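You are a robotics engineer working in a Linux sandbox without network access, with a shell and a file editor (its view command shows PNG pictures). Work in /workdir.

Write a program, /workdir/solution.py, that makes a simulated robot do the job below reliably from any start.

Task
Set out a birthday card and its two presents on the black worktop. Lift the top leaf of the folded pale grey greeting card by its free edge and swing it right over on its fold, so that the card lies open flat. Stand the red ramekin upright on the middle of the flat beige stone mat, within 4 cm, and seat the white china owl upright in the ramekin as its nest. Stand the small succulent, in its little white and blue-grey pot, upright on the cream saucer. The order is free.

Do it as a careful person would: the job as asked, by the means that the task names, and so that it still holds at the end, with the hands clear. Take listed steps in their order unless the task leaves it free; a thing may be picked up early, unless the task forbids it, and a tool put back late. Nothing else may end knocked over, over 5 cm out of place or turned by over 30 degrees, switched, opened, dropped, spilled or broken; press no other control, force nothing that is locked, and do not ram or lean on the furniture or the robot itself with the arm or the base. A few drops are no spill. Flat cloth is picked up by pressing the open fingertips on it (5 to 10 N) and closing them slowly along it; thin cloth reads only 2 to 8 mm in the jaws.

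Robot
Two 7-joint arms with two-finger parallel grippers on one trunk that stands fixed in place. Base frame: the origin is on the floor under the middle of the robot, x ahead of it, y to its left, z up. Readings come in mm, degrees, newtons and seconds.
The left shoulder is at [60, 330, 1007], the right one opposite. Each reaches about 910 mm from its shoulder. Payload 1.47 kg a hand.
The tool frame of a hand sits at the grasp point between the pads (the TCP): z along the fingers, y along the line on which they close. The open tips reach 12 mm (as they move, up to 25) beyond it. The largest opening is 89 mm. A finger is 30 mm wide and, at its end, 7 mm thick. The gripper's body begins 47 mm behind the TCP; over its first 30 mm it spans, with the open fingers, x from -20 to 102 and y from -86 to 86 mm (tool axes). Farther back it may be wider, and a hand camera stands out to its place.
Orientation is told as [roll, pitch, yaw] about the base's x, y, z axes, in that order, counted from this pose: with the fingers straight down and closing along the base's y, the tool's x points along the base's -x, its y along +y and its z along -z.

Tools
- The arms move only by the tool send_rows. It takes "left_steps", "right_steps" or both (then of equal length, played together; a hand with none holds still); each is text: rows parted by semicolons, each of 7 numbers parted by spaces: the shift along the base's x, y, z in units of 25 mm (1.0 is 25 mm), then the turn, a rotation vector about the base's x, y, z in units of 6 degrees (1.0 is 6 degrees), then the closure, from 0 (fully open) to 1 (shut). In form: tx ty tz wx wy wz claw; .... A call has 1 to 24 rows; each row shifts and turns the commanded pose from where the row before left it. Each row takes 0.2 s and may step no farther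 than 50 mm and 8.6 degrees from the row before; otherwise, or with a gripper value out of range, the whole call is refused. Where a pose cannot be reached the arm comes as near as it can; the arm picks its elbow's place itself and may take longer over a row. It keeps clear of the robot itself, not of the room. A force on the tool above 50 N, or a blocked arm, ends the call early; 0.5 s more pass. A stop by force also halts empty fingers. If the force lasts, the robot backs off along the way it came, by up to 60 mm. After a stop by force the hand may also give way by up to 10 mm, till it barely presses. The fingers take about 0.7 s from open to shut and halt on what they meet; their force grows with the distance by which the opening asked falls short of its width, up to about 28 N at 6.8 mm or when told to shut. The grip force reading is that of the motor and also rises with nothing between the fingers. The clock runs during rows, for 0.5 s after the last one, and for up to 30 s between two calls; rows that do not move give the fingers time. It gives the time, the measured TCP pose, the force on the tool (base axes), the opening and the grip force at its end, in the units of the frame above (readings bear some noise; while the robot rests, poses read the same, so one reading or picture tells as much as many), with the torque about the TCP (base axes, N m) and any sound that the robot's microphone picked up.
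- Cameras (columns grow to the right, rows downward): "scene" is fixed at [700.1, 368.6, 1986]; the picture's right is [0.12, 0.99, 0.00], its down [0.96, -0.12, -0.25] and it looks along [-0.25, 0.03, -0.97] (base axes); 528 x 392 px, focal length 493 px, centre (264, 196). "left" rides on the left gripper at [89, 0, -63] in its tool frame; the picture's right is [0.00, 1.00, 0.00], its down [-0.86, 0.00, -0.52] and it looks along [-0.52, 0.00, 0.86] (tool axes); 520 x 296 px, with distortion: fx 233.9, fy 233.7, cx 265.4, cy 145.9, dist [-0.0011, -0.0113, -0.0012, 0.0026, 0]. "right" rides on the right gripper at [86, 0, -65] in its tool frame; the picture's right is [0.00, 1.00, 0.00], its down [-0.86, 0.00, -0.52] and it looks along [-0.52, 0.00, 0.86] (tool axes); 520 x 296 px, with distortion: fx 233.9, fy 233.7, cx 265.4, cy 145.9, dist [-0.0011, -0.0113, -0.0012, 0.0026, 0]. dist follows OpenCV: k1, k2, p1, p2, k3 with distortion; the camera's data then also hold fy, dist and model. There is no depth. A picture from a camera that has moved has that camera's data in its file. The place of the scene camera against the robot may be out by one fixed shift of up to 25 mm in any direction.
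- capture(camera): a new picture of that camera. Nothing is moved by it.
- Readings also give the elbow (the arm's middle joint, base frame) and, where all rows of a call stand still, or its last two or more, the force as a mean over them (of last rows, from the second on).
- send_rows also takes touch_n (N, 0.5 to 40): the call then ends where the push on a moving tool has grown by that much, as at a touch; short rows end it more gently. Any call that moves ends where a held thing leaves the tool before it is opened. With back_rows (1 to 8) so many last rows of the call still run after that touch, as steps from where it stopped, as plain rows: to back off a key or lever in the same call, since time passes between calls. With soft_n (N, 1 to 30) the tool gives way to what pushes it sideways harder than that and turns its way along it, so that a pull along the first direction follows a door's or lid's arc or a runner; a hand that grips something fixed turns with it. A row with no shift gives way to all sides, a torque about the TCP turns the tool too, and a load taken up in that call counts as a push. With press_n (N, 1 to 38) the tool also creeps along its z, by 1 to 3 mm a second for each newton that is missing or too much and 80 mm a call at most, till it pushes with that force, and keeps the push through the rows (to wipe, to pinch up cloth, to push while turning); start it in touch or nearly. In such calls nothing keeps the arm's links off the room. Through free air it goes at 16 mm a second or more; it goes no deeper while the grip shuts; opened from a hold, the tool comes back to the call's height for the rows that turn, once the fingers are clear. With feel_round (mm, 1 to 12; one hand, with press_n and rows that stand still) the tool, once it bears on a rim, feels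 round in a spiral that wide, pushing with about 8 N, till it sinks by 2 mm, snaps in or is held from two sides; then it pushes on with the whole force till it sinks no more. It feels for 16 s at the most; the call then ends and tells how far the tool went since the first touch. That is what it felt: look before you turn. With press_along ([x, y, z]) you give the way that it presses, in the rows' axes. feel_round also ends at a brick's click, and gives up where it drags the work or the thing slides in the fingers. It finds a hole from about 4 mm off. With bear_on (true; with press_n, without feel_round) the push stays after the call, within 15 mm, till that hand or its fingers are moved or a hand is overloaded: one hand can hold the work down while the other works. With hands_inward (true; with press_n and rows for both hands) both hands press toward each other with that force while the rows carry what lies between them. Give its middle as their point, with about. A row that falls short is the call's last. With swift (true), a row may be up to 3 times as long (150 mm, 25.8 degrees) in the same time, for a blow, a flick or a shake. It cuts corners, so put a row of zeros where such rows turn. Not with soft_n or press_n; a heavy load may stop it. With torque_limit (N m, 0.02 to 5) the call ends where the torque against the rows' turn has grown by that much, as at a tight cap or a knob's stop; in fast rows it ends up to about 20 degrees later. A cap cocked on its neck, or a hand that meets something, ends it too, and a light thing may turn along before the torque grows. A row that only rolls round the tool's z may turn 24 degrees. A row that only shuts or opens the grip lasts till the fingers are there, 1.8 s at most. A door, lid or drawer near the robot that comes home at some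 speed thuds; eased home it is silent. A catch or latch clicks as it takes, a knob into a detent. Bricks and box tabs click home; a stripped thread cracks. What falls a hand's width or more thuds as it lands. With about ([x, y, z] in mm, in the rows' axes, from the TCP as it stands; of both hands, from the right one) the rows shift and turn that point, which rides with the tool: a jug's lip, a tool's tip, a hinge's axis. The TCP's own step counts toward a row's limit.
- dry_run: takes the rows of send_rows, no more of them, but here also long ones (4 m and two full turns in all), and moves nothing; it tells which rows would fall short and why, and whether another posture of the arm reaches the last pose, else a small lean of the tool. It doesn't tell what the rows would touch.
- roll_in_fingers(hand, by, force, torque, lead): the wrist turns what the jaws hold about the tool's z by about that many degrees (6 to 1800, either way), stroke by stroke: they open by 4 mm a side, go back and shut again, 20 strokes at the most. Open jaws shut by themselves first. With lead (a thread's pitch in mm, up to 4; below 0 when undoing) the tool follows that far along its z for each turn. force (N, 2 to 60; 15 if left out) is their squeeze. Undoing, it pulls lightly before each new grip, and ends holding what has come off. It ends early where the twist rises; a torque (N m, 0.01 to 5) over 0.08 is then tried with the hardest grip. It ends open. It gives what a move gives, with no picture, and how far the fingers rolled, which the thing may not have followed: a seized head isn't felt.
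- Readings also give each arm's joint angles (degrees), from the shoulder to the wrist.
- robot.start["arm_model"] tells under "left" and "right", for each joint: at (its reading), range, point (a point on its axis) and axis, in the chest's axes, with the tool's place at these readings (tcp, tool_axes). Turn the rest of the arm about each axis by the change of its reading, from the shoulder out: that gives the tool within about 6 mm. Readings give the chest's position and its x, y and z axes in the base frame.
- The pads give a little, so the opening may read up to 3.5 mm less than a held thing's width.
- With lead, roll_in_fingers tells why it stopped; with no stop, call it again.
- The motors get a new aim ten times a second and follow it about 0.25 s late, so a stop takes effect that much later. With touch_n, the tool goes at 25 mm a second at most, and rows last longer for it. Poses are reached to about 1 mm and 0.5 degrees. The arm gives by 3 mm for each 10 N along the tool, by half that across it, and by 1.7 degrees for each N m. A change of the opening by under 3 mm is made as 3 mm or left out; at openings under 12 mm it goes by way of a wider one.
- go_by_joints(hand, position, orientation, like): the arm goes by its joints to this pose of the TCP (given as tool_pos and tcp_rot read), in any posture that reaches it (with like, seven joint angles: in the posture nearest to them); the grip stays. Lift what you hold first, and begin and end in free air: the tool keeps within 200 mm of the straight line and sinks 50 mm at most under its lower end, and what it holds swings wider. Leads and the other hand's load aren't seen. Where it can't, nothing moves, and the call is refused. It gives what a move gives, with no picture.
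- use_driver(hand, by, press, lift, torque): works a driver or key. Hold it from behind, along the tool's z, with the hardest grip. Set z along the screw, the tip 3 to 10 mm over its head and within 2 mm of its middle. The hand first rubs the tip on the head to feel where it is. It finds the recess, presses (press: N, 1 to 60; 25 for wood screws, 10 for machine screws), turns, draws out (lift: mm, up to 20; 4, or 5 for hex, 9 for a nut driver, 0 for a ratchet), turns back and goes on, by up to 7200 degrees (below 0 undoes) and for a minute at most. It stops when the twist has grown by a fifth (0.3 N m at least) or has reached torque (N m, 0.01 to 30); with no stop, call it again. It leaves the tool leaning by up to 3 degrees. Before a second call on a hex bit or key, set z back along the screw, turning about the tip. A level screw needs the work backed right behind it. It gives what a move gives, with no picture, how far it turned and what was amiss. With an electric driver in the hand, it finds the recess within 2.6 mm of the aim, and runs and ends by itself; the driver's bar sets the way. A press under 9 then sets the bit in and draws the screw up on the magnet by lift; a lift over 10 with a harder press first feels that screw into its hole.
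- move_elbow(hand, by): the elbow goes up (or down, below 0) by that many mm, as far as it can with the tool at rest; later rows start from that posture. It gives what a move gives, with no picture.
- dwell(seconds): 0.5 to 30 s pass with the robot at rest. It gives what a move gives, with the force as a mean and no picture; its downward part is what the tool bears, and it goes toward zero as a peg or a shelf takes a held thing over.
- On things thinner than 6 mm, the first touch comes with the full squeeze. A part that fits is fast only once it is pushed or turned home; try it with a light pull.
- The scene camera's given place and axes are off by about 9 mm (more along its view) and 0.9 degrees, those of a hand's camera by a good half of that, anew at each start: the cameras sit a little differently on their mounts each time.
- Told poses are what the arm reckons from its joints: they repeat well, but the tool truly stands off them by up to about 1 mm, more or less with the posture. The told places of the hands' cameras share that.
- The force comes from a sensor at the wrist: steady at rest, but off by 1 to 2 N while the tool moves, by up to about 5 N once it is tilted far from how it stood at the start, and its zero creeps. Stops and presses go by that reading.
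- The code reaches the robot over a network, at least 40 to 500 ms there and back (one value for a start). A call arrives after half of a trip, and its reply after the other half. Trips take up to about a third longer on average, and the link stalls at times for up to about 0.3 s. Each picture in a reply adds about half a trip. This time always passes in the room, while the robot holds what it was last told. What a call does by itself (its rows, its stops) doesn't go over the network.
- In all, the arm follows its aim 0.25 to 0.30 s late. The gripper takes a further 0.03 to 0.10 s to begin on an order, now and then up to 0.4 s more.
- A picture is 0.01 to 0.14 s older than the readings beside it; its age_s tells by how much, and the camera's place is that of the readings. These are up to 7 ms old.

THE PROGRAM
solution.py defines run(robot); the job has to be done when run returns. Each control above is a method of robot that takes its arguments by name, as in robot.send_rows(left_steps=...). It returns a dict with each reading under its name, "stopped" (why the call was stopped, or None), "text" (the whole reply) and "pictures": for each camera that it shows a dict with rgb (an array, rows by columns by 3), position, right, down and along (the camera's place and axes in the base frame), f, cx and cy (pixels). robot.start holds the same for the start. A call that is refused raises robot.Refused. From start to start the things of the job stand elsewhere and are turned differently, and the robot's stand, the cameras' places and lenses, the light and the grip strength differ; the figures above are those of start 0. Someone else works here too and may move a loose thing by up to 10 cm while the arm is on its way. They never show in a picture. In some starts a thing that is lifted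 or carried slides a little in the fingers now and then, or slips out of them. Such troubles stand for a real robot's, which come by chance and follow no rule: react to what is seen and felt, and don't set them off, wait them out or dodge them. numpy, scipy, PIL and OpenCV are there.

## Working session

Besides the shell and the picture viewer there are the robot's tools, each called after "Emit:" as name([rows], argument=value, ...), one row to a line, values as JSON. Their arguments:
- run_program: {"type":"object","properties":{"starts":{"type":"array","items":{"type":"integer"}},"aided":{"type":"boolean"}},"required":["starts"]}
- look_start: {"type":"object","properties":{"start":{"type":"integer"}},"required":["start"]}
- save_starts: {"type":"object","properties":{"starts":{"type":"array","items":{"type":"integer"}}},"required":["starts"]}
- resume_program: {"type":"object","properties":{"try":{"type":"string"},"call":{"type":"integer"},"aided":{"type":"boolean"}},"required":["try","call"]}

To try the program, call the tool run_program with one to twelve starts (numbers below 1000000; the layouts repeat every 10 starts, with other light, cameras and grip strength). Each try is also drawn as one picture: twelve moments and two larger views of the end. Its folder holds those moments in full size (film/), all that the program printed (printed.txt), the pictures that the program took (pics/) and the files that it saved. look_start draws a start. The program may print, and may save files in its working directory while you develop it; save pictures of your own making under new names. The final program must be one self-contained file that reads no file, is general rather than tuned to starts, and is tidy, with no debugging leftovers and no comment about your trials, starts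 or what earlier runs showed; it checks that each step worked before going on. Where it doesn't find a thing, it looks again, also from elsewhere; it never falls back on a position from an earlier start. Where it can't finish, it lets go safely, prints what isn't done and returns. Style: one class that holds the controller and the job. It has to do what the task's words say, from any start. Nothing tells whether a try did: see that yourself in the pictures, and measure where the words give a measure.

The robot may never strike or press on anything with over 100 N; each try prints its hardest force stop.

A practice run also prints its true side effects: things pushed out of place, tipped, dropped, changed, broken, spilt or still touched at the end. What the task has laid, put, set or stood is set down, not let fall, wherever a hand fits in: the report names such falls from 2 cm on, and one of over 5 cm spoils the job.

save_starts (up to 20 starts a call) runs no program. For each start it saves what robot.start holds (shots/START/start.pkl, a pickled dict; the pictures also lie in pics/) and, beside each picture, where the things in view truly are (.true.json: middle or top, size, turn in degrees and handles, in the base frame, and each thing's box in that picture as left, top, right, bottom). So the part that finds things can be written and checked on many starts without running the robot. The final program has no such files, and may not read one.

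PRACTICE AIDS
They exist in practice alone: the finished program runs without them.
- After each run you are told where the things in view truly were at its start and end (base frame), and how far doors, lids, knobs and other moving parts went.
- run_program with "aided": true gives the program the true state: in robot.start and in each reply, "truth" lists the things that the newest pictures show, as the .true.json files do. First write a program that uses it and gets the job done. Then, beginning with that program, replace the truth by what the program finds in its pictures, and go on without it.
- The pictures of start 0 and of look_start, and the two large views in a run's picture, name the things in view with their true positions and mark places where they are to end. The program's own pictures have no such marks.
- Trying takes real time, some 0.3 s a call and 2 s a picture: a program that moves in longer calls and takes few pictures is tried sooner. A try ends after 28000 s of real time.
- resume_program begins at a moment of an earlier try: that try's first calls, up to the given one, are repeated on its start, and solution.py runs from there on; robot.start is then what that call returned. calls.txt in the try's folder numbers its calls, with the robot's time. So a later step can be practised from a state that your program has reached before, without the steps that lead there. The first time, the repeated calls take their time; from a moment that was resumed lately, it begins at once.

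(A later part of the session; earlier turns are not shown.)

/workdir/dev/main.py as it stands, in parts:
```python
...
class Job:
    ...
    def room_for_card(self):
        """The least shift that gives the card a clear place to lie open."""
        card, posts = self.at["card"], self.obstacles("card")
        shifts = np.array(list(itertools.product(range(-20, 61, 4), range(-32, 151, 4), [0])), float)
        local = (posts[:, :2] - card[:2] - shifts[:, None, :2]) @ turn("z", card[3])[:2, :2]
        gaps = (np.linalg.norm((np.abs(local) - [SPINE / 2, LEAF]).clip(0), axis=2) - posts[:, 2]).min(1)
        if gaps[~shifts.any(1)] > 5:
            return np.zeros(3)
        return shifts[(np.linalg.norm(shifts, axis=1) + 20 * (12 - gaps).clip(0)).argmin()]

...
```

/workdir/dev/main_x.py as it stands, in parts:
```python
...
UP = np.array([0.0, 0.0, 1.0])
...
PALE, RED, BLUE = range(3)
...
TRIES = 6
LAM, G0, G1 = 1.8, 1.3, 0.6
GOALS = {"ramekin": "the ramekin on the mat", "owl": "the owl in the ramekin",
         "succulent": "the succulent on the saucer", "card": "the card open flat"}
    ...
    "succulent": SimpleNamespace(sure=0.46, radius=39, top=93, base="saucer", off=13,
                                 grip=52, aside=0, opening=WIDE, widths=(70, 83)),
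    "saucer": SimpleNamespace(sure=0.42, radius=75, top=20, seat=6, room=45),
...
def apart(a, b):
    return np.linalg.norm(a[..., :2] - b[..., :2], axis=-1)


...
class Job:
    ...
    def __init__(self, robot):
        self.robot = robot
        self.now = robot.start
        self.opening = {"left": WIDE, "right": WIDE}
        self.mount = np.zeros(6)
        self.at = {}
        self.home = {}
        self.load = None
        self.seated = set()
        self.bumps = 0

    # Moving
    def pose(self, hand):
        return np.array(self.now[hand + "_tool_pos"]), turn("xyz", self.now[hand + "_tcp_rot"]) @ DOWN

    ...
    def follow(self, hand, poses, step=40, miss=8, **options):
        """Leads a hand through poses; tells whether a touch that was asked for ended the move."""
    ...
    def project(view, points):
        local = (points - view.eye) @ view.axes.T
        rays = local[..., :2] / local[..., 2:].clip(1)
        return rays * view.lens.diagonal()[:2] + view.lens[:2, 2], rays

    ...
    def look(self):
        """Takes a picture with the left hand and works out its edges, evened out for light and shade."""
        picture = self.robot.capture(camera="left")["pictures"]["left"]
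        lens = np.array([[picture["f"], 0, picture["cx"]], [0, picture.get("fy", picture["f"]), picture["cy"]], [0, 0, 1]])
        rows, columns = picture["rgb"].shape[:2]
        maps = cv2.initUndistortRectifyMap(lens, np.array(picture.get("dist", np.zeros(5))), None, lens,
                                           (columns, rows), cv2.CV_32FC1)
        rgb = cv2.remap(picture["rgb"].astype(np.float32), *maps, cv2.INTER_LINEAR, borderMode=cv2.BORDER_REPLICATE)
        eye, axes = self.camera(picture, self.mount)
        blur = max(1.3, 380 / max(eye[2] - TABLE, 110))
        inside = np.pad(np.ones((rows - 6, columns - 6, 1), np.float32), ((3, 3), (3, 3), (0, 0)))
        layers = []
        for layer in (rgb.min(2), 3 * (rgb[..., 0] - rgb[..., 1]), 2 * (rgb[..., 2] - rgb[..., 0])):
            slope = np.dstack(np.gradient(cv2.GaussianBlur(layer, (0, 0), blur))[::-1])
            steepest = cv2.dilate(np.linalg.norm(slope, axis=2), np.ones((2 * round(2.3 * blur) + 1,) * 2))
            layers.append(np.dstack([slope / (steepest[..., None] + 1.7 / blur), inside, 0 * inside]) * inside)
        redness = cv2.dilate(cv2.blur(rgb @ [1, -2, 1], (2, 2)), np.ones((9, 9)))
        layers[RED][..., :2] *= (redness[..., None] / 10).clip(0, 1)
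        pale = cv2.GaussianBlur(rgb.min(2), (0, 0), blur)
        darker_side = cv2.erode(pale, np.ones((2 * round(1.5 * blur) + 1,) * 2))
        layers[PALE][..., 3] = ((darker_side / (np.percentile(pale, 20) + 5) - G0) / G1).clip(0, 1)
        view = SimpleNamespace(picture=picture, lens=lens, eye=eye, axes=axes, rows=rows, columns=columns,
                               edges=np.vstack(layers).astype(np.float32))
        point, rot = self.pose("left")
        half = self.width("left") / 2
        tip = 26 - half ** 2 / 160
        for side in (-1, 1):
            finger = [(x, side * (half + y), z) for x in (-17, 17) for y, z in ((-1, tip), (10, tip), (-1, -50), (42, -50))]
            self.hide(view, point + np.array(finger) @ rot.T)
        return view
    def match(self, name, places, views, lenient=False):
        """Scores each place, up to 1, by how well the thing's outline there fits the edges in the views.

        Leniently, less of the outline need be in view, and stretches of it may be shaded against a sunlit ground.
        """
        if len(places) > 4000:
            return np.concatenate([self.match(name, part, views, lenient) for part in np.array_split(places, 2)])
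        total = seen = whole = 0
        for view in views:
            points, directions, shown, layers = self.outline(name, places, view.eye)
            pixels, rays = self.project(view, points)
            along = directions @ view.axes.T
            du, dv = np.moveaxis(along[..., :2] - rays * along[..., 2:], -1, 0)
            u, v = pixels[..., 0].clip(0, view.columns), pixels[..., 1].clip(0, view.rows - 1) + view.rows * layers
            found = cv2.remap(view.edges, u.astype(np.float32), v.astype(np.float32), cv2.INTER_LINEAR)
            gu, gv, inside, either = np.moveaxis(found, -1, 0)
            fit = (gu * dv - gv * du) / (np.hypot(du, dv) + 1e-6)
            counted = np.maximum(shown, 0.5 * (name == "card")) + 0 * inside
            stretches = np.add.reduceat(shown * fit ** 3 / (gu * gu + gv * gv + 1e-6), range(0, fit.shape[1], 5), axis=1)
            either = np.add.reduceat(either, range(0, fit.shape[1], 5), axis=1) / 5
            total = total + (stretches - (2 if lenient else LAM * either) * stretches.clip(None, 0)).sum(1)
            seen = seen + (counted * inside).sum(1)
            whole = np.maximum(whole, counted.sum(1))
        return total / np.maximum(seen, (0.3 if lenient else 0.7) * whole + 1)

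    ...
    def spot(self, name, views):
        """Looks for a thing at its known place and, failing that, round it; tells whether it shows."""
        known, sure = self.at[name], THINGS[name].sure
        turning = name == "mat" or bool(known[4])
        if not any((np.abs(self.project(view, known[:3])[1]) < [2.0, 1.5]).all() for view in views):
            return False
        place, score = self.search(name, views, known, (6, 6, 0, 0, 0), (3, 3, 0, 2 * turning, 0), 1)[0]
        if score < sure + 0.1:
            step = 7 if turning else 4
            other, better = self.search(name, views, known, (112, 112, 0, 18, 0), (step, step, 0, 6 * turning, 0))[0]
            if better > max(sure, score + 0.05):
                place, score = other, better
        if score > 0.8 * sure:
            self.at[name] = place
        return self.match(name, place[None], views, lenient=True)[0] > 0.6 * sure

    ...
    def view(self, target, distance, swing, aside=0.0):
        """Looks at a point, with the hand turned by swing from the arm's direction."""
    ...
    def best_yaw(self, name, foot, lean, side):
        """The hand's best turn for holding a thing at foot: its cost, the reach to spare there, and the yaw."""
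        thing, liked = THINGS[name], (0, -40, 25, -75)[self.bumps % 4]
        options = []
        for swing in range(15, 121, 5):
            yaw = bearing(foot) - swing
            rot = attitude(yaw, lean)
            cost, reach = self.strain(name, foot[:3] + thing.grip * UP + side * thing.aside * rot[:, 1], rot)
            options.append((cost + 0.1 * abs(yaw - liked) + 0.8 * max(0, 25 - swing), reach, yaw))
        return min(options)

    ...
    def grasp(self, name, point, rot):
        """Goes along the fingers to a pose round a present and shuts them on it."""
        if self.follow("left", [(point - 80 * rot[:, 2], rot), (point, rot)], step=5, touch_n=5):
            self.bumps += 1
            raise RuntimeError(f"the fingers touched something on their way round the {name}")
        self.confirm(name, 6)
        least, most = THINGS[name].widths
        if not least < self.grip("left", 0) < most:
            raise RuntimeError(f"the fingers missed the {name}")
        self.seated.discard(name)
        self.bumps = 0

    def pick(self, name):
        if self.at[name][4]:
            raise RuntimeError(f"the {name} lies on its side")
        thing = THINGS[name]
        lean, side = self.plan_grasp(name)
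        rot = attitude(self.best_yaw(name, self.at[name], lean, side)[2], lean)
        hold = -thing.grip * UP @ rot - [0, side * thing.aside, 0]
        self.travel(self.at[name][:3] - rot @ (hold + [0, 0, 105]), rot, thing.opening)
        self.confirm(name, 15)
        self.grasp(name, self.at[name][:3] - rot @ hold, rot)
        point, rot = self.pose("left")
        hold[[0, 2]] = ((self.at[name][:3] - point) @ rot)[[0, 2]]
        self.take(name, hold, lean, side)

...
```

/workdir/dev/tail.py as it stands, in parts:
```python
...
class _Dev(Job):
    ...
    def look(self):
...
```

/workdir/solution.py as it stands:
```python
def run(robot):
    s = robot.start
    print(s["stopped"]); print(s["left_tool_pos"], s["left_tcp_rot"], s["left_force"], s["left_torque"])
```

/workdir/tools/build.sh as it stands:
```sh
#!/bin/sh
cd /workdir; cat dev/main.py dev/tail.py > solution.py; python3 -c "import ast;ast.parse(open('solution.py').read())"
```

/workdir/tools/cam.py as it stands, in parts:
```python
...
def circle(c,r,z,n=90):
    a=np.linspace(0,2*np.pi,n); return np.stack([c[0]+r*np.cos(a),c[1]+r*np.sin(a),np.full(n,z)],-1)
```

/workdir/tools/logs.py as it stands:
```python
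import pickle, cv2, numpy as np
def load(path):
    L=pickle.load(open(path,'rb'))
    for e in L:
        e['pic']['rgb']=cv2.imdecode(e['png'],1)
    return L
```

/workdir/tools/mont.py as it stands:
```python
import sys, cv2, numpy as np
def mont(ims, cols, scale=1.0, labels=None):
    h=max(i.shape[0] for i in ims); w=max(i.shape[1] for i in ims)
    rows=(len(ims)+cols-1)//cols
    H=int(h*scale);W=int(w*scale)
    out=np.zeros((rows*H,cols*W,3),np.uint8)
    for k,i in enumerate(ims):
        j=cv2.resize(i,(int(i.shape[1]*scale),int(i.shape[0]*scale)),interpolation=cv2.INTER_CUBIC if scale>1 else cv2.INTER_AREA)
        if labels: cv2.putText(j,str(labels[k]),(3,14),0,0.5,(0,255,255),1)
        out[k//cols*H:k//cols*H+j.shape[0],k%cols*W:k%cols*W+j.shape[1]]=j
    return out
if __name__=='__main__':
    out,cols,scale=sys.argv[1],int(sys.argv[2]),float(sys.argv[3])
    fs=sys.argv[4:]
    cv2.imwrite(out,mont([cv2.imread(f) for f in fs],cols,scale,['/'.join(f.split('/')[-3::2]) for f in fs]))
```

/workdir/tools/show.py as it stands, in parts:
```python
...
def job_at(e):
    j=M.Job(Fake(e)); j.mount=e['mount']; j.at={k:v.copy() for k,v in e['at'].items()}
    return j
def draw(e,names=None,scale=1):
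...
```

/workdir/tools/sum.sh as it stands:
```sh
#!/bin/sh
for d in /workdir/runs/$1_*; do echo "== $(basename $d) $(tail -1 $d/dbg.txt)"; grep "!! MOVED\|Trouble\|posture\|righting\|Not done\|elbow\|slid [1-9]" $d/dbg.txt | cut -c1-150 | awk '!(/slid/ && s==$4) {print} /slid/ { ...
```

```bash
cd /workdir; for r in 013_start62 013_start67 014_start68 014_start69; do echo == $r; grep -B3 "touched something" runs/$r/dbg.txt | cut -c1-150 | head -9; done; grep -n "righting\|Trouble\|lower" runs/021_start81/dbg.txt | cut -c1-200 | head -20
```

```text
== 013_start62
#13 t=69.9 confirm<pick<put<attempt [ 465.7  369.5 1055.2] j3 0.8
    spot ramekin 0.82 err [0.2 0.5 0. ]  0.0s
!! MOVED ramekin [476.0, 407.0, 933.0] -150.0 -> [422.0, 403.0, 933.0] -148.0 t 75.0 tcp [467.3, 369.4, 979.6]
!! Trouble: the fingers touched something on their way round the ramekin
== 013_start67
#13 t=66.6 confirm<pick<put<attempt [ 464.4  379.9 1054.9] j3 0.9
    spot ramekin 0.8 err [ 0.7 -0.4  0. ]  0.0s
!! MOVED ramekin [474.0, 419.0, 933.0] -47.0 -> [490.0, 352.0, 933.0] -52.0 t 70.9 tcp [466.7, 380.3, 980.1]
!! Trouble: the fingers touched something on their way round the ramekin
== 014_start68
grasp ramekin (0, -1) [113.4 139.7 -24.2] [13.9 20.4 -4.3]
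#87 t=347.7 confirm<pick<put<attempt [ 557.3  300.9 1055.3] j3 9.2
    spot ramekin seen 0.38 0.38 err [208.7 -29.8   0. ] !! BIG  0.2s
!! Trouble: the fingers touched something on their way round the ramekin
== 014_start69
grasp ramekin (0, -1) [ 94.  110.2 -40.1] [ 13.4 227.7  -0. ]
#50 t=187.8 confirm<pick<put<attempt [ 564.2  157.3 1056.3] j3 20.8
    spot ramekin seen 0.38 0.41 err [ 240.3 -248.9    0. ] !! BIG  0.2s
!! Trouble: the fingers touched something on their way round the ramekin
--
grasp ramekin (0, -1) [ 90.  110.  -40.1] [ 13.5 233.3 -40.1]
#56 t=214.5 confirm<pick<put<attempt [ 564.7  156.5 1054.7] j3 10.8
    spot ramekin seen 0.38 0.4 err [ 240.  -248.8    0. ] !! BIG  0.1s
!! Trouble: the fingers touched something on their way round the ramekin
97:    lower ramekin 1.4 err [-1.9  1.1 -0.6] F [-0.4, 0.4, -1.0] w 7.5 tilt 3
115:righting owl [ 494.1  391.2  910.  -134.1   90. ] [([481.0, 378.0, 944.0], [0.0, 52.0, -134.0]), ([443.0, 444.0, 977.0], [-0.0, -38.0, -74.0])] [64, 64, 37, 0, 0, 0, 0, 0, 0] 6.3s
118:!! Trouble: the fingers touched something on their way round the owl
134:righting owl [ 494.4  391.4  910.  -134.3   90. ] [([481.0, 378.0, 944.0], [0.0, 52.0, -134.0]), ([444.0, 444.0, 977.0], [-0.0, -38.0, -74.0])] [50, 50, 21, 0, 0, 0, 0, 0, 0] 7.5s
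137:!! Trouble: the fingers touched something on their way round the owl
153:righting owl [ 494.2  391.5  910.  -134.1   90. ] [([481.0, 378.0, 944.0], [0.0, 52.0, -134.0]), ([443.0, 444.0, 977.0], [-0.0, -38.0, -74.0])] [47, 47, 17, 0, 0, 0, 0, 0, 0] 7.2s
173:    lower owl 4.8 err [0.1 1.4 3.8] F [-1.7, 1.7, 0.9] w 56.4 tilt 3
202:    lower owl 0.2 err [0.6 0.9 0.2] F [-0.2, 0.6, 0.5] w 56.1 tilt 0
```

```bash
cd /workdir; grep -n "lower owl" runs/022_start90/dbg.txt | head -2; sed -n '/lower owl/,+14p' runs/022_start90/dbg.txt | head -18 | cut -c1-140; python3 tools/show.py runs/022_start90 $(sed -n '/lower owl/,+14p' runs/022_start90/dbg.txt | grep -o '^#[0-9]*' | tr -d '#' | head -4)
```

```text
127:    lower owl 3.4 err [ 2.2 -0.8  2.4] F [0.1, -0.3, 0.2] w 55.5 tilt 3
    lower owl 3.4 err [ 2.2 -0.8  2.4] F [0.1, -0.3, 0.2] w 55.5 tilt 3
#44 t=225.3 view<inspect<find<put [ 489.   726.4 1149.6] j3 -27.9
    spot owl seen -0.05 0.32 err [ 1.2 -2.8  0. ]  0.2s
#45 t=229.3 view<inspect<find<put [ 461.4  773.6 1135.8] j3 -22.8
    spot owl seen 0.04 0.35 err [ 1.2 -2.8  0. ]  0.2s
#46 t=234.6 survey<overview<overview<attempt [ 353.3  256.2 1287.9] j3 17.1
#47 t=237.5 survey<overview<overview<attempt [ 341.   444.7 1286.7] j3 2.5
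#48 t=241.0 survey<overview<overview<attempt [ 221.1  586.3 1286.5] j3 -11.6
    spot ramekin seen 0.38 0.47 err [1.3 1.  0. ]  0.6s
    spot owl no -0.05 0.21 err [ 1.2 -2.8  0. ]  0.7s
#49 t=246.6 view<inspect<find<attempt [ 488.5  727.4 1149.6] j3 -10.7
    spot owl seen -0.02 0.31 err [ 1.2 -2.8  0. ]  0.2s
#50 t=250.4 view<inspect<find<attempt [ 460.8  773.5 1137. ] j3 -7.6
    spot owl no 0.04 0.34 err [ 1.2 -2.8  0. ]  0.3s
#51 t=253.9 view<inspect<find<attempt [ 485.5  742.1 1148.9] j3 -11.3
```

View /workdir/view/a.png

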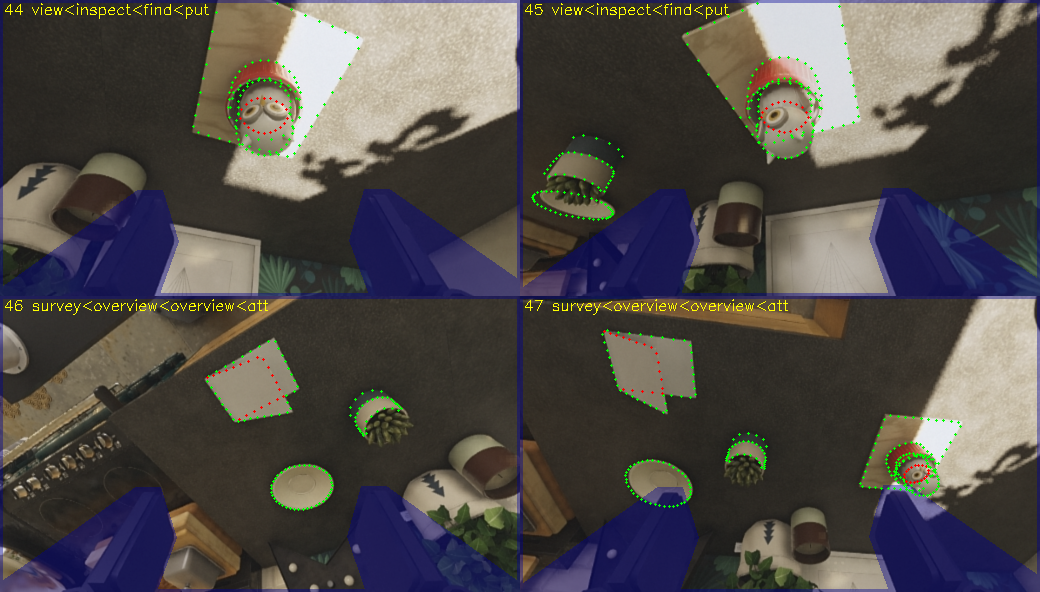

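```bash
cd /workdir; cp dev/main.py dev/main_v5.py; cp dev/main_x.py dev/main.py; python3 - <<'E'
p='/workdir/dev/main.py'; s=open(p).read()
def rep(a,b):
    global s
    assert s.count(a)==1,(s.count(a),a)
    s=s.replace(a,b)
rep("LAM, G0, G1 = 1.8, 1.3, 0.6\n","")
rep('''        """Takes a picture with the left hand and works out its edges, evened out for light and shade."""
''','''        """Takes a picture with the left hand and works out its edges, evened out for light and shade.

        Each pixel of a colour layer holds the slope, whether it is in view, and whether it is bright on both sides.
        """
''')
rep('''        pale = cv2.GaussianBlur(rgb.min(2), (0, 0), blur)
        darker_side = cv2.erode(pale, np.ones((2 * round(1.5 * blur) + 1,) * 2))
        layers[PALE][..., 3] = ((darker_side / (np.percentile(pale, 20) + 5) - G0) / G1).clip(0, 1)
''','''        pale = cv2.GaussianBlur(rgb.min(2), (0, 0), blur)
        darker_side = cv2.erode(pale, np.ones((2 * round(1.5 * blur) + 1,) * 2))
        layers[PALE][..., 3] = ((darker_side / (np.percentile(pale, 20) + 5) - 1.3) / 0.6).clip(0, 1)
''')
rep('''        Leniently, less of the outline need be in view, and stretches of it may be shaded against a sunlit ground.
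''','''        Against a bright ground a stretch of the outline may be the darker side. Leniently, any stretch may,
        and less of the outline need be in view.
''')
rep("gu, gv, inside, either = np","gu, gv, inside, bright = np")
rep('''            stretches = np.add.reduceat(shown * fit ** 3 / (gu * gu + gv * gv + 1e-6), range(0, fit.shape[1], 5), axis=1)
            either = np.add.reduceat(either, range(0, fit.shape[1], 5), axis=1) / 5
            total = total + (stretches - (2 if lenient else LAM * either) * stretches.clip(None, 0)).sum(1)
''','''            starts = range(0, fit.shape[1], 5)
            stretches = np.add.reduceat(shown * fit ** 3 / (gu * gu + gv * gv + 1e-6), starts, axis=1)
            reversible = 1.0 if lenient else 0.9 * np.add.reduceat(bright, starts, axis=1) / 5
            total = total + (stretches - 2 * reversible * stretches.clip(None, 0)).sum(1)
''')
rep('''            if better > max(sure, score + 0.05):
''','''            if better > max(sure, score + (0.05 if apart(other, place) > 30 else 0.15)):
''')
rep("grip=52, aside=0","grip=56, aside=0")
rep('''        if self.follow("left", [(point - 80 * rot[:, 2], rot), (point, rot)], step=5, touch_n=5):
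            self.bumps += 1
            raise RuntimeError(f"the fingers touched something on their way round the {name}")
''','''        touched = self.follow("left", [(point - 80 * rot[:, 2], rot), (point, rot)], step=5, touch_n=5)
        if touched and np.linalg.norm(self.pose("left")[0] - point) > 7:
            raise RuntimeError(f"the fingers touched something on their way round the {name}")
''')
rep('''        self.seated.discard(name)
        self.bumps = 0
''','''        self.seated.discard(name)
        self.misses = 0
''')
rep('''        self.bumps = 0
''','''        self.misses = 0
''')
rep("[self.bumps % 4]","[self.misses % 4]")
rep('''        hold = -thing.grip * UP @ rot - [0, side * thing.aside, 0]
''','''        hold = -thing.grip * UP @ rot - [0, side * thing.aside, 0]
        self.misses += 1
''')
rep('''        """The hand's best turn for holding a thing at foot: its cost, the reach to spare there, and the yaw."""
''','''        """The hand's best turn for holding a thing at foot: its cost, the reach to spare there, and the yaw.

        After each grasp that missed, another turn is preferred.
        """
''')
open(p,'w').write(s)
E
sh tools/build.sh; grep -n "bumps" dev/main.py
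```

```text
(no output)
```

Emit:
run_program(starts=[90,94,92], aided=true)

```text
start 90: the program ran to its end; ended at 342 s after 166 calls; force stops 0; side effects: none; picture: runs/024_start90/film.png
truly, at the start (base frame, mm): greeting card back leaf middle [400.0, 195.0, 951.0], turned to 31.9 degrees (shut 0.0, open 180.0); ramekin middle [405.0, 435.0, 933.0], turned 44.0 degrees; stone plant mat middle [540.0, 748.0, 914.0], turned 1.0 degrees; white china owl middle [672.0, 416.0, 958.0], turned -82.0 degrees; ramekin top [405.0, 435.0, 918.0], turned 44.0 degrees; small succulent middle [560.0, 390.0, 956.0], turned -124.0 degrees; saucer top [682.0, 184.0, 916.0], turned 166.0 degrees; greeting card middle [400.0, 207.0, 910.0], turned 0.0 degrees; front left hob knob middle [360.0, -205.0, 862.0], turned to 0.0 degrees (shut 0.0, open -270.0)
truly, at the end (base frame, mm): greeting card back leaf middle [396.0, 58.0, 910.0], turned to 180.0 degrees (shut 0.0, open 180.0); ramekin middle [540.0, 747.0, 941.0], turned 55.0 degrees; stone plant mat middle [540.0, 748.0, 914.0], turned 1.0 degrees; white china owl middle [534.0, 747.0, 974.0], turned -60.0 degrees; ramekin top [540.0, 747.0, 926.0], turned 55.0 degrees; small succulent middle [683.0, 184.0, 963.0], turned -144.0 degrees; greeting card middle [400.0, 206.0, 910.0], turned -1.0 degrees; scone middle [688.0, -318.0, 985.0]; scone middle [743.0, -383.0, 1064.0]; scone middle [729.0, -346.0, 1024.0]; rear right hob knob middle [360.0, -345.0, 862.0], turned to 0.0 degrees (shut 0.0, open -270.0); rear left hob knob middle [360.0, -275.0, 862.0], turned to 0.0 degrees (shut 0.0, open -270.0); front right hob knob middle [360.0, -415.0, 862.0], turned to 0.0 degrees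 (shut 0.0, open -270.0); scone middle [728.0, -386.0, 985.0]; front left hob knob middle [360.0, -205.0, 862.0], turned to 0.0 degrees (shut 0.0, open -270.0); scone middle [754.0, -424.0, 1024.0]
truly, parts that move: greeting card back leaf turns from 0 (shut) to 180 (open) degrees: 31.9 at the start, 31.9 to 180 on the way, 180 at the end; front left hob knob turns from 0 (shut) to -270 (open) degrees: 0 at the start, 0 to 0 on the way, 0 at the end; rear right hob knob turns from 0 (shut) to -270 (open) degrees: 0 at the start, 0 to 0 on the way, 0 at the end; rear left hob knob turns from 0 (shut) to -270 (open) degrees: 0 at the start, 0 to 0 on the way, 0 at the end; front right hob knob turns from 0 (shut) to -270 (open) degrees: 0 at the start, 0 to 0 on the way, 0 at the end; left unit top drawer slides from 0 (shut) to 420 (open) mm: 0 at the start, 0 to 0 on the way, 0 at the end; left unit middle drawer slides from 0 (shut) to 420 (open) mm: 0 at the start, 0 to 0 on the way, 0 at the end
All done.

start 94: the program ran to its end; ended at 351 s after 222 calls; force stops 0; side effects: none; picture: runs/024_start94/film.png
truly, at the start (base frame, mm): greeting card back leaf middle [400.0, 195.0, 951.0], turned to 31.9 degrees (shut 0.0, open 180.0); ramekin middle [454.0, 468.0, 933.0], turned 129.0 degrees; stone plant mat middle [570.0, 798.0, 914.0], turned 15.0 degrees; white china owl middle [644.0, 514.0, 958.0], turned 93.0 degrees; ramekin top [454.0, 468.0, 918.0], turned 129.0 degrees; small succulent middle [537.0, 212.0, 956.0], turned -53.0 degrees; saucer top [525.0, 13.0, 916.0], turned -11.0 degrees; saucer middle [525.0, 13.0, 920.0], turned -11.0 degrees; greeting card middle [400.0, 207.0, 910.0], turned 0.0 degrees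; front left hob knob middle [360.0, -205.0, 862.0], turned to 0.0 degrees (shut 0.0, open -270.0)
truly, at the end (base frame, mm): greeting card back leaf middle [385.0, 100.0, 910.0], turned to 180.0 degrees (shut 0.0, open 180.0); ramekin middle [573.0, 798.0, 941.0], turned 129.0 degrees; stone plant mat middle [570.0, 798.0, 914.0], turned 15.0 degrees; white china owl middle [574.0, 797.0, 974.0], turned 103.0 degrees; small succulent middle [526.0, 16.0, 963.0], turned -73.0 degrees; saucer top [525.0, 13.0, 916.0], turned -11.0 degrees; greeting card middle [377.0, 248.0, 910.0], turned 3.0 degrees; scone middle [688.0, -318.0, 985.0]; scone middle [743.0, -383.0, 1064.0]; scone middle [729.0, -346.0, 1024.0]; rear right hob knob middle [360.0, -345.0, 862.0], turned to 0.0 degrees (shut 0.0, open -270.0); rear left hob knob middle [360.0, -275.0, 862.0], turned to 0.0 degrees (shut 0.0, open -270.0); front right hob knob middle [360.0, -415.0, 862.0], turned to 0.0 degrees (shut 0.0, open -270.0); scone middle [728.0, -386.0, 985.0]; front left hob knob middle [360.0, -205.0, 862.0], turned to 0.0 degrees (shut 0.0, open -270.0); scone middle [754.0, -424.0, 1024.0]
truly, parts that move: greeting card back leaf turns from 0 (shut) to 180 (open) degrees: 31.9 at the start, 31.9 to 180 on the way, 180 at the end; front left hob knob turns from 0 (shut) to -270 (open) degrees: 0 at the start, 0 to 0 on the way, 0 at the end; rear right hob knob turns from 0 (shut) to -270 (open) degrees: 0 at the start, 0 to 0 on the way, 0 at the end; rear left hob knob turns from 0 (shut) to -270 (open) degrees: 0 at the start, 0 to 0 on the way, 0 at the end; front right hob knob turns from 0 (shut) to -270 (open) degrees: 0 at the start, 0 to 0 on the way, 0 at the end; left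 unit top drawer slides from 0 (shut) to 420 (open) mm: 0 at the start, 0 to 0 on the way, 0 at the end; star lamp button slides from 0 (shut) to 4 (open) mm: -0 at the start, -0 to -0 on the way, -0 at the end; left unit middle drawer slides from 0 (shut) to 420 (open) mm: 0 at the start, 0 to 0 on the way, 0 at the end
All done.

start 92: the program ran to its end; ended at 307 s after 172 calls; force stops 0; side effects: none; picture: runs/024_start92/film.png
truly, at the start (base frame, mm): greeting card back leaf middle [400.0, 145.0, 951.0], turned to 31.9 degrees (shut 0.0, open 180.0); ramekin middle [476.0, 407.0, 933.0], turned -150.0 degrees; stone plant mat middle [552.0, 748.0, 914.0], turned 148.0 degrees; white china owl middle [613.0, 456.0, 958.0], turned -79.0 degrees; ramekin top [476.0, 407.0, 918.0], turned -150.0 degrees; small succulent middle [636.0, 343.0, 956.0], turned -138.0 degrees; saucer top [649.0, 63.0, 916.0], turned 18.0 degrees; greeting card middle [400.0, 157.0, 910.0], turned 0.0 degrees; front left hob knob middle [360.0, -255.0, 862.0], turned to 0.0 degrees (shut 0.0, open -270.0); saucer middle [649.0, 63.0, 920.0], turned 18.0 degrees
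truly, at the end (base frame, mm): greeting card back leaf middle [408.0, 7.0, 910.0], turned to 180.0 degrees (shut 0.0, open 180.0); ramekin middle [550.0, 745.0, 941.0], turned -134.0 degrees; stone plant mat middle [552.0, 748.0, 914.0], turned 148.0 degrees; white china owl middle [548.0, 746.0, 974.0], turned -61.0 degrees; ramekin top [550.0, 745.0, 926.0], turned -134.0 degrees; small succulent middle [647.0, 65.0, 963.0], turned -164.0 degrees; scone middle [688.0, -368.0, 985.0]; greeting card middle [400.0, 155.0, 910.0], turned 3.0 degrees; rear left hob knob middle [360.0, -325.0, 862.0], turned to 0.0 degrees (shut 0.0, open -270.0); scone middle [743.0, -433.0, 1064.0]; rear right hob knob middle [360.0, -395.0, 862.0], turned to 0.0 degrees (shut 0.0, open -270.0); front left hob knob middle [360.0, -255.0, 862.0], turned to 0.0 degrees (shut 0.0, open -270.0); front right hob knob middle [360.0, -465.0, 862.0], turned to 0.0 degrees (shut 0.0, open -270.0); scone middle [728.0, -436.0, 985.0]; grey butter dish cover middle [765.0, -258.0, 1010.0], turned -88.0 degrees; scone middle [754.0, -474.0, 1024.0]
truly, parts that move: greeting card back leaf turns from 0 (shut) to 180 (open) degrees: 31.9 at the start, 31.9 to 180 on the way, 180 at the end; front left hob knob turns from 0 (shut) to -270 (open) degrees: 0 at the start, 0 to 0 on the way, 0 at the end; rear left hob knob turns from 0 (shut) to -270 (open) degrees: 0 at the start, 0 to 0 on the way, 0 at the end; rear right hob knob turns from 0 (shut) to -270 (open) degrees: 0 at the start, 0 to 0 on the way, 0 at the end; front right hob knob turns from 0 (shut) to -270 (open) degrees: 0 at the start, 0 to 0 on the way, 0 at the end; star lamp button slides from 0 (shut) to 4 (open) mm: -0 at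 the start, -0 to -0 on the way, -0 at the end; left unit top drawer slides from 0 (shut) to 420 (open) mm: 0 at the start, 0 to 0 on the way, 0 at the end; left unit middle drawer slides from 0 (shut) to 420 (open) mm: 0 at the start, 0 to 0 on the way, 0 at the end
All done.
```

```bash
cd /workdir; sh tools/sum.sh 024 8; grep "^card\|pinch" runs/024_start94/dbg.txt | cut -c1-150 | head; grep -h "^card" runs/0{13,14,21,22}*/dbg.txt | grep -v "shift \[0. 0. 0.\]" | head -20
```

```text
== 024_start90 END t 342.2 pictures 67 cpu 42
    load owl slid 9.0 h 14 err [ 5.9 -2.1 -9.4] !! BIG tilt 1 w 55.9 F [0.2, -0.5, -1.4]
== 024_start92 END t 307.3 pictures 70 cpu 40
== 024_start94 END t 350.9 pictures 89 cpu 56
!! MOVED card [400.0, 206.0, 910.0] 2.0 -> [387.0, 247.0, 910.0] 3.0 t 235.9 tcp [389.7, 331.3, 932.5]
!! MOVED card [387.0, 246.0, 910.0] 4.0 -> [376.0, 247.0, 910.0] 3.0 t 298.2 tcp [380.6, 312.2, 932.6]
card [401.6 133.2 910.    0.   32.8] shift [-20.   0.   0.]
    pinch left 0.3 err [3.2 0.4 0.  1.7 0.9] [-0.2, -16.2, -19.6, 141.5, 49.3, 81.1, 142.6]
card [404.5 132.3 910.    2.2  56.2] shift [-20.  60.   0.]
card [391.3 174.3 910.    2.6  48.2] shift [-12.   0.   0.]
    pinch left 0.3 err [ 1.9 -0.4  0.   0.2  0.5] [-2.5, -27.8, -12.5, 140.8, 36.3, 77.3, 158.7]
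card [392.6 172.6 910.    3.4  56.5] shift [-16.   0.   0.]
card [380.6 173.4 910.    3.1  54. ] shift [0. 0. 0.]
    pinch right 0.3 err [ -0.5   0.2   0.   -0.2 -35.9]  [50.0, 23.8, 12.2, 70.9, -4.7, 85.9, -121.8]
card [381.9 175.4 910.    3.1 179.5] shift [0. 0. 0.]
card [399.4 134.7 910.   -0.2  32.8] shift [-20.   0.   0.]
card [396.3 127.7 910.   -1.6  51.8] shift [-12.   0.   0.]
card [401.2 132.3 910.    0.   33.5] shift [-16.   0.   0.]
card [404.6 133.6 910.    2.   56.5] shift [-20.  56.   0.]
card [391.6 172.6 910.    2.4  48.5] shift [-12.   0.   0.]
card [393.8 173.1 910.    3.8  56.8] shift [-16.   4.   0.]
card [384.9 175.5 910.    3.9 179.5] shift [-8.  0.  0.]
card [399.6 134.2 910.   -0.1  32.8] shift [-12.   0.   0.]
```

View /workdir/runs/024_start94/film.png

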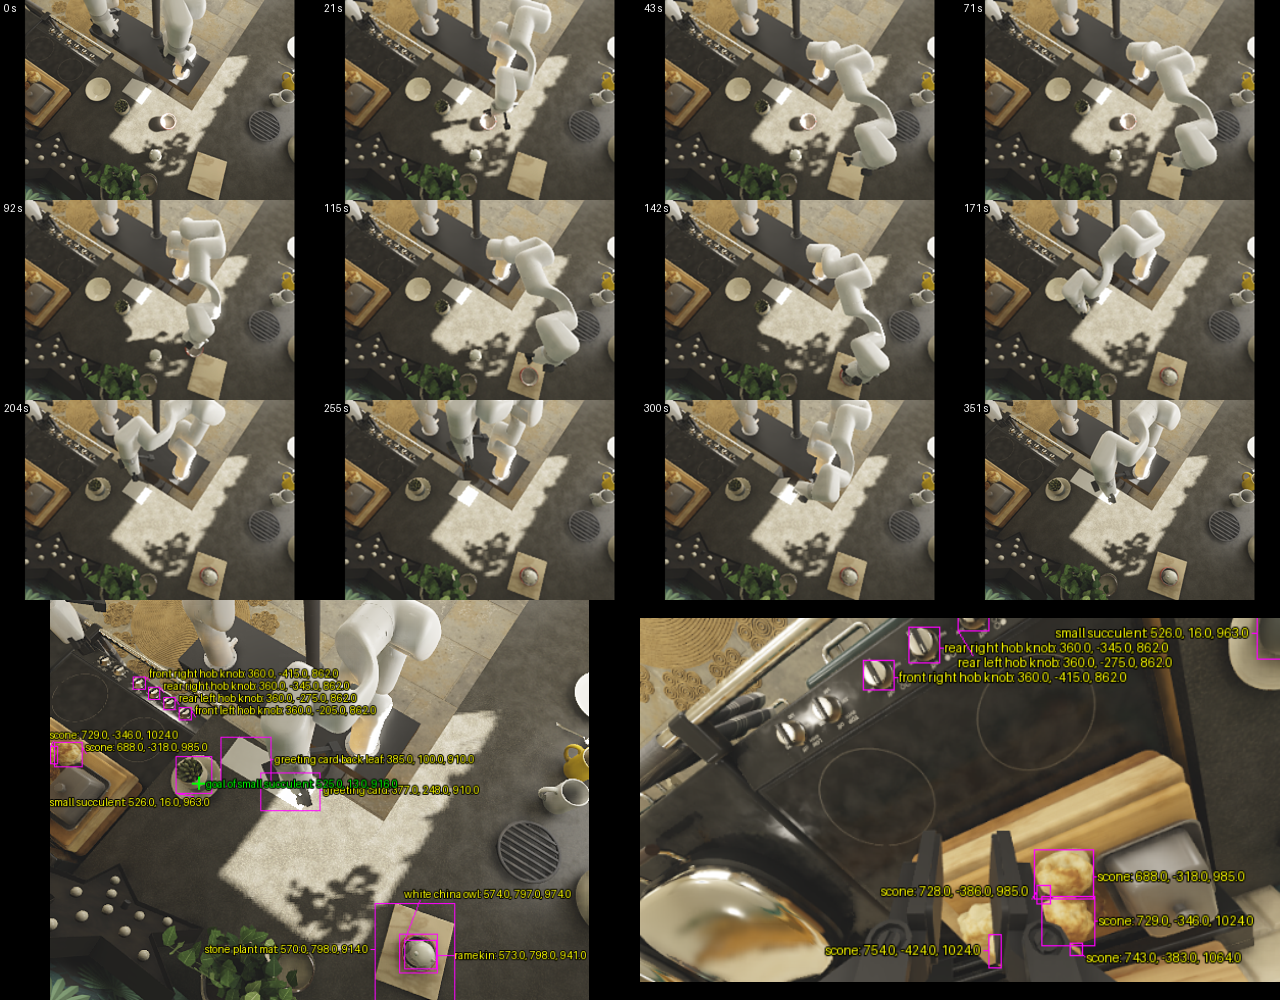

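```bash
cd /workdir; cat > tools/edge.py <<'E'
import sys; sys.path.insert(0,'/workdir/tools')
from show import *
L=load(sys.argv[1]+'/log.pkl')
idx=[i for i,e in enumerate(L) if 'open_card' in e['tag'] and e['tag'].startswith('view')]
ims=[]
for i in (idx[0],idx[1],idx[-2],idx[-1]):
    e=L[i]; im=draw(e); j=job_at(e); v=j.look()
    for x in (300,320,340):
        px=j.project(v,np.array([[x,y,910.] for y in range(-60,400,12)]))[0]
        for u,w in px: cv2.circle(im,(int(u),int(w)),1,{300:(255,0,255),320:(0,255,255),340:(255,255,0)}[x],-1)
    ims.append(im)
cv2.imwrite('/workdir/view/a.png',mont(ims,2,1.0,['']*4))
E
python3 tools/edge.py runs/024_start94
```

```text
(no output)
```

View /workdir/view/a.png

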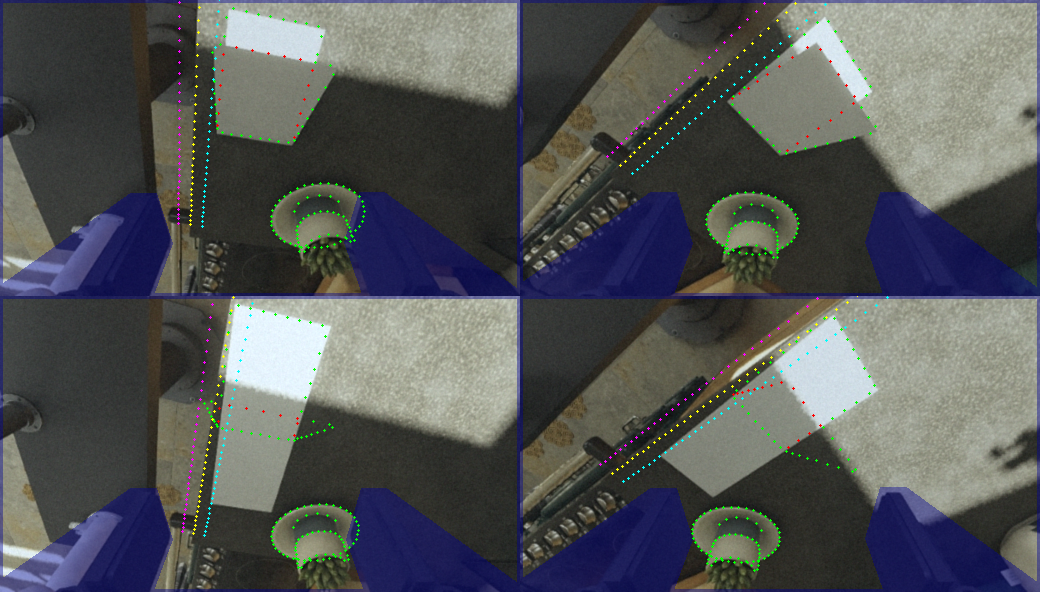

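```bash
cd /workdir; python3 - <<'E'
p='/workdir/dev/main.py'; s=open(p).read()
def rep(a,b):
    global s
    assert s.count(a)==1,(s.count(a),a)
    s=s.replace(a,b)
rep("range(-20, 61, 4), range(-32, 151, 4)","range(-24, 61, 4), range(-32, 151, 4)")
rep("+ 20 * (12 - gaps).clip(0)).argmin()]","+ 8 * (10 - gaps).clip(0)).argmin()]")
open(p,'w').write(s)
E
sh tools/build.sh
```

```text
(no output)
```

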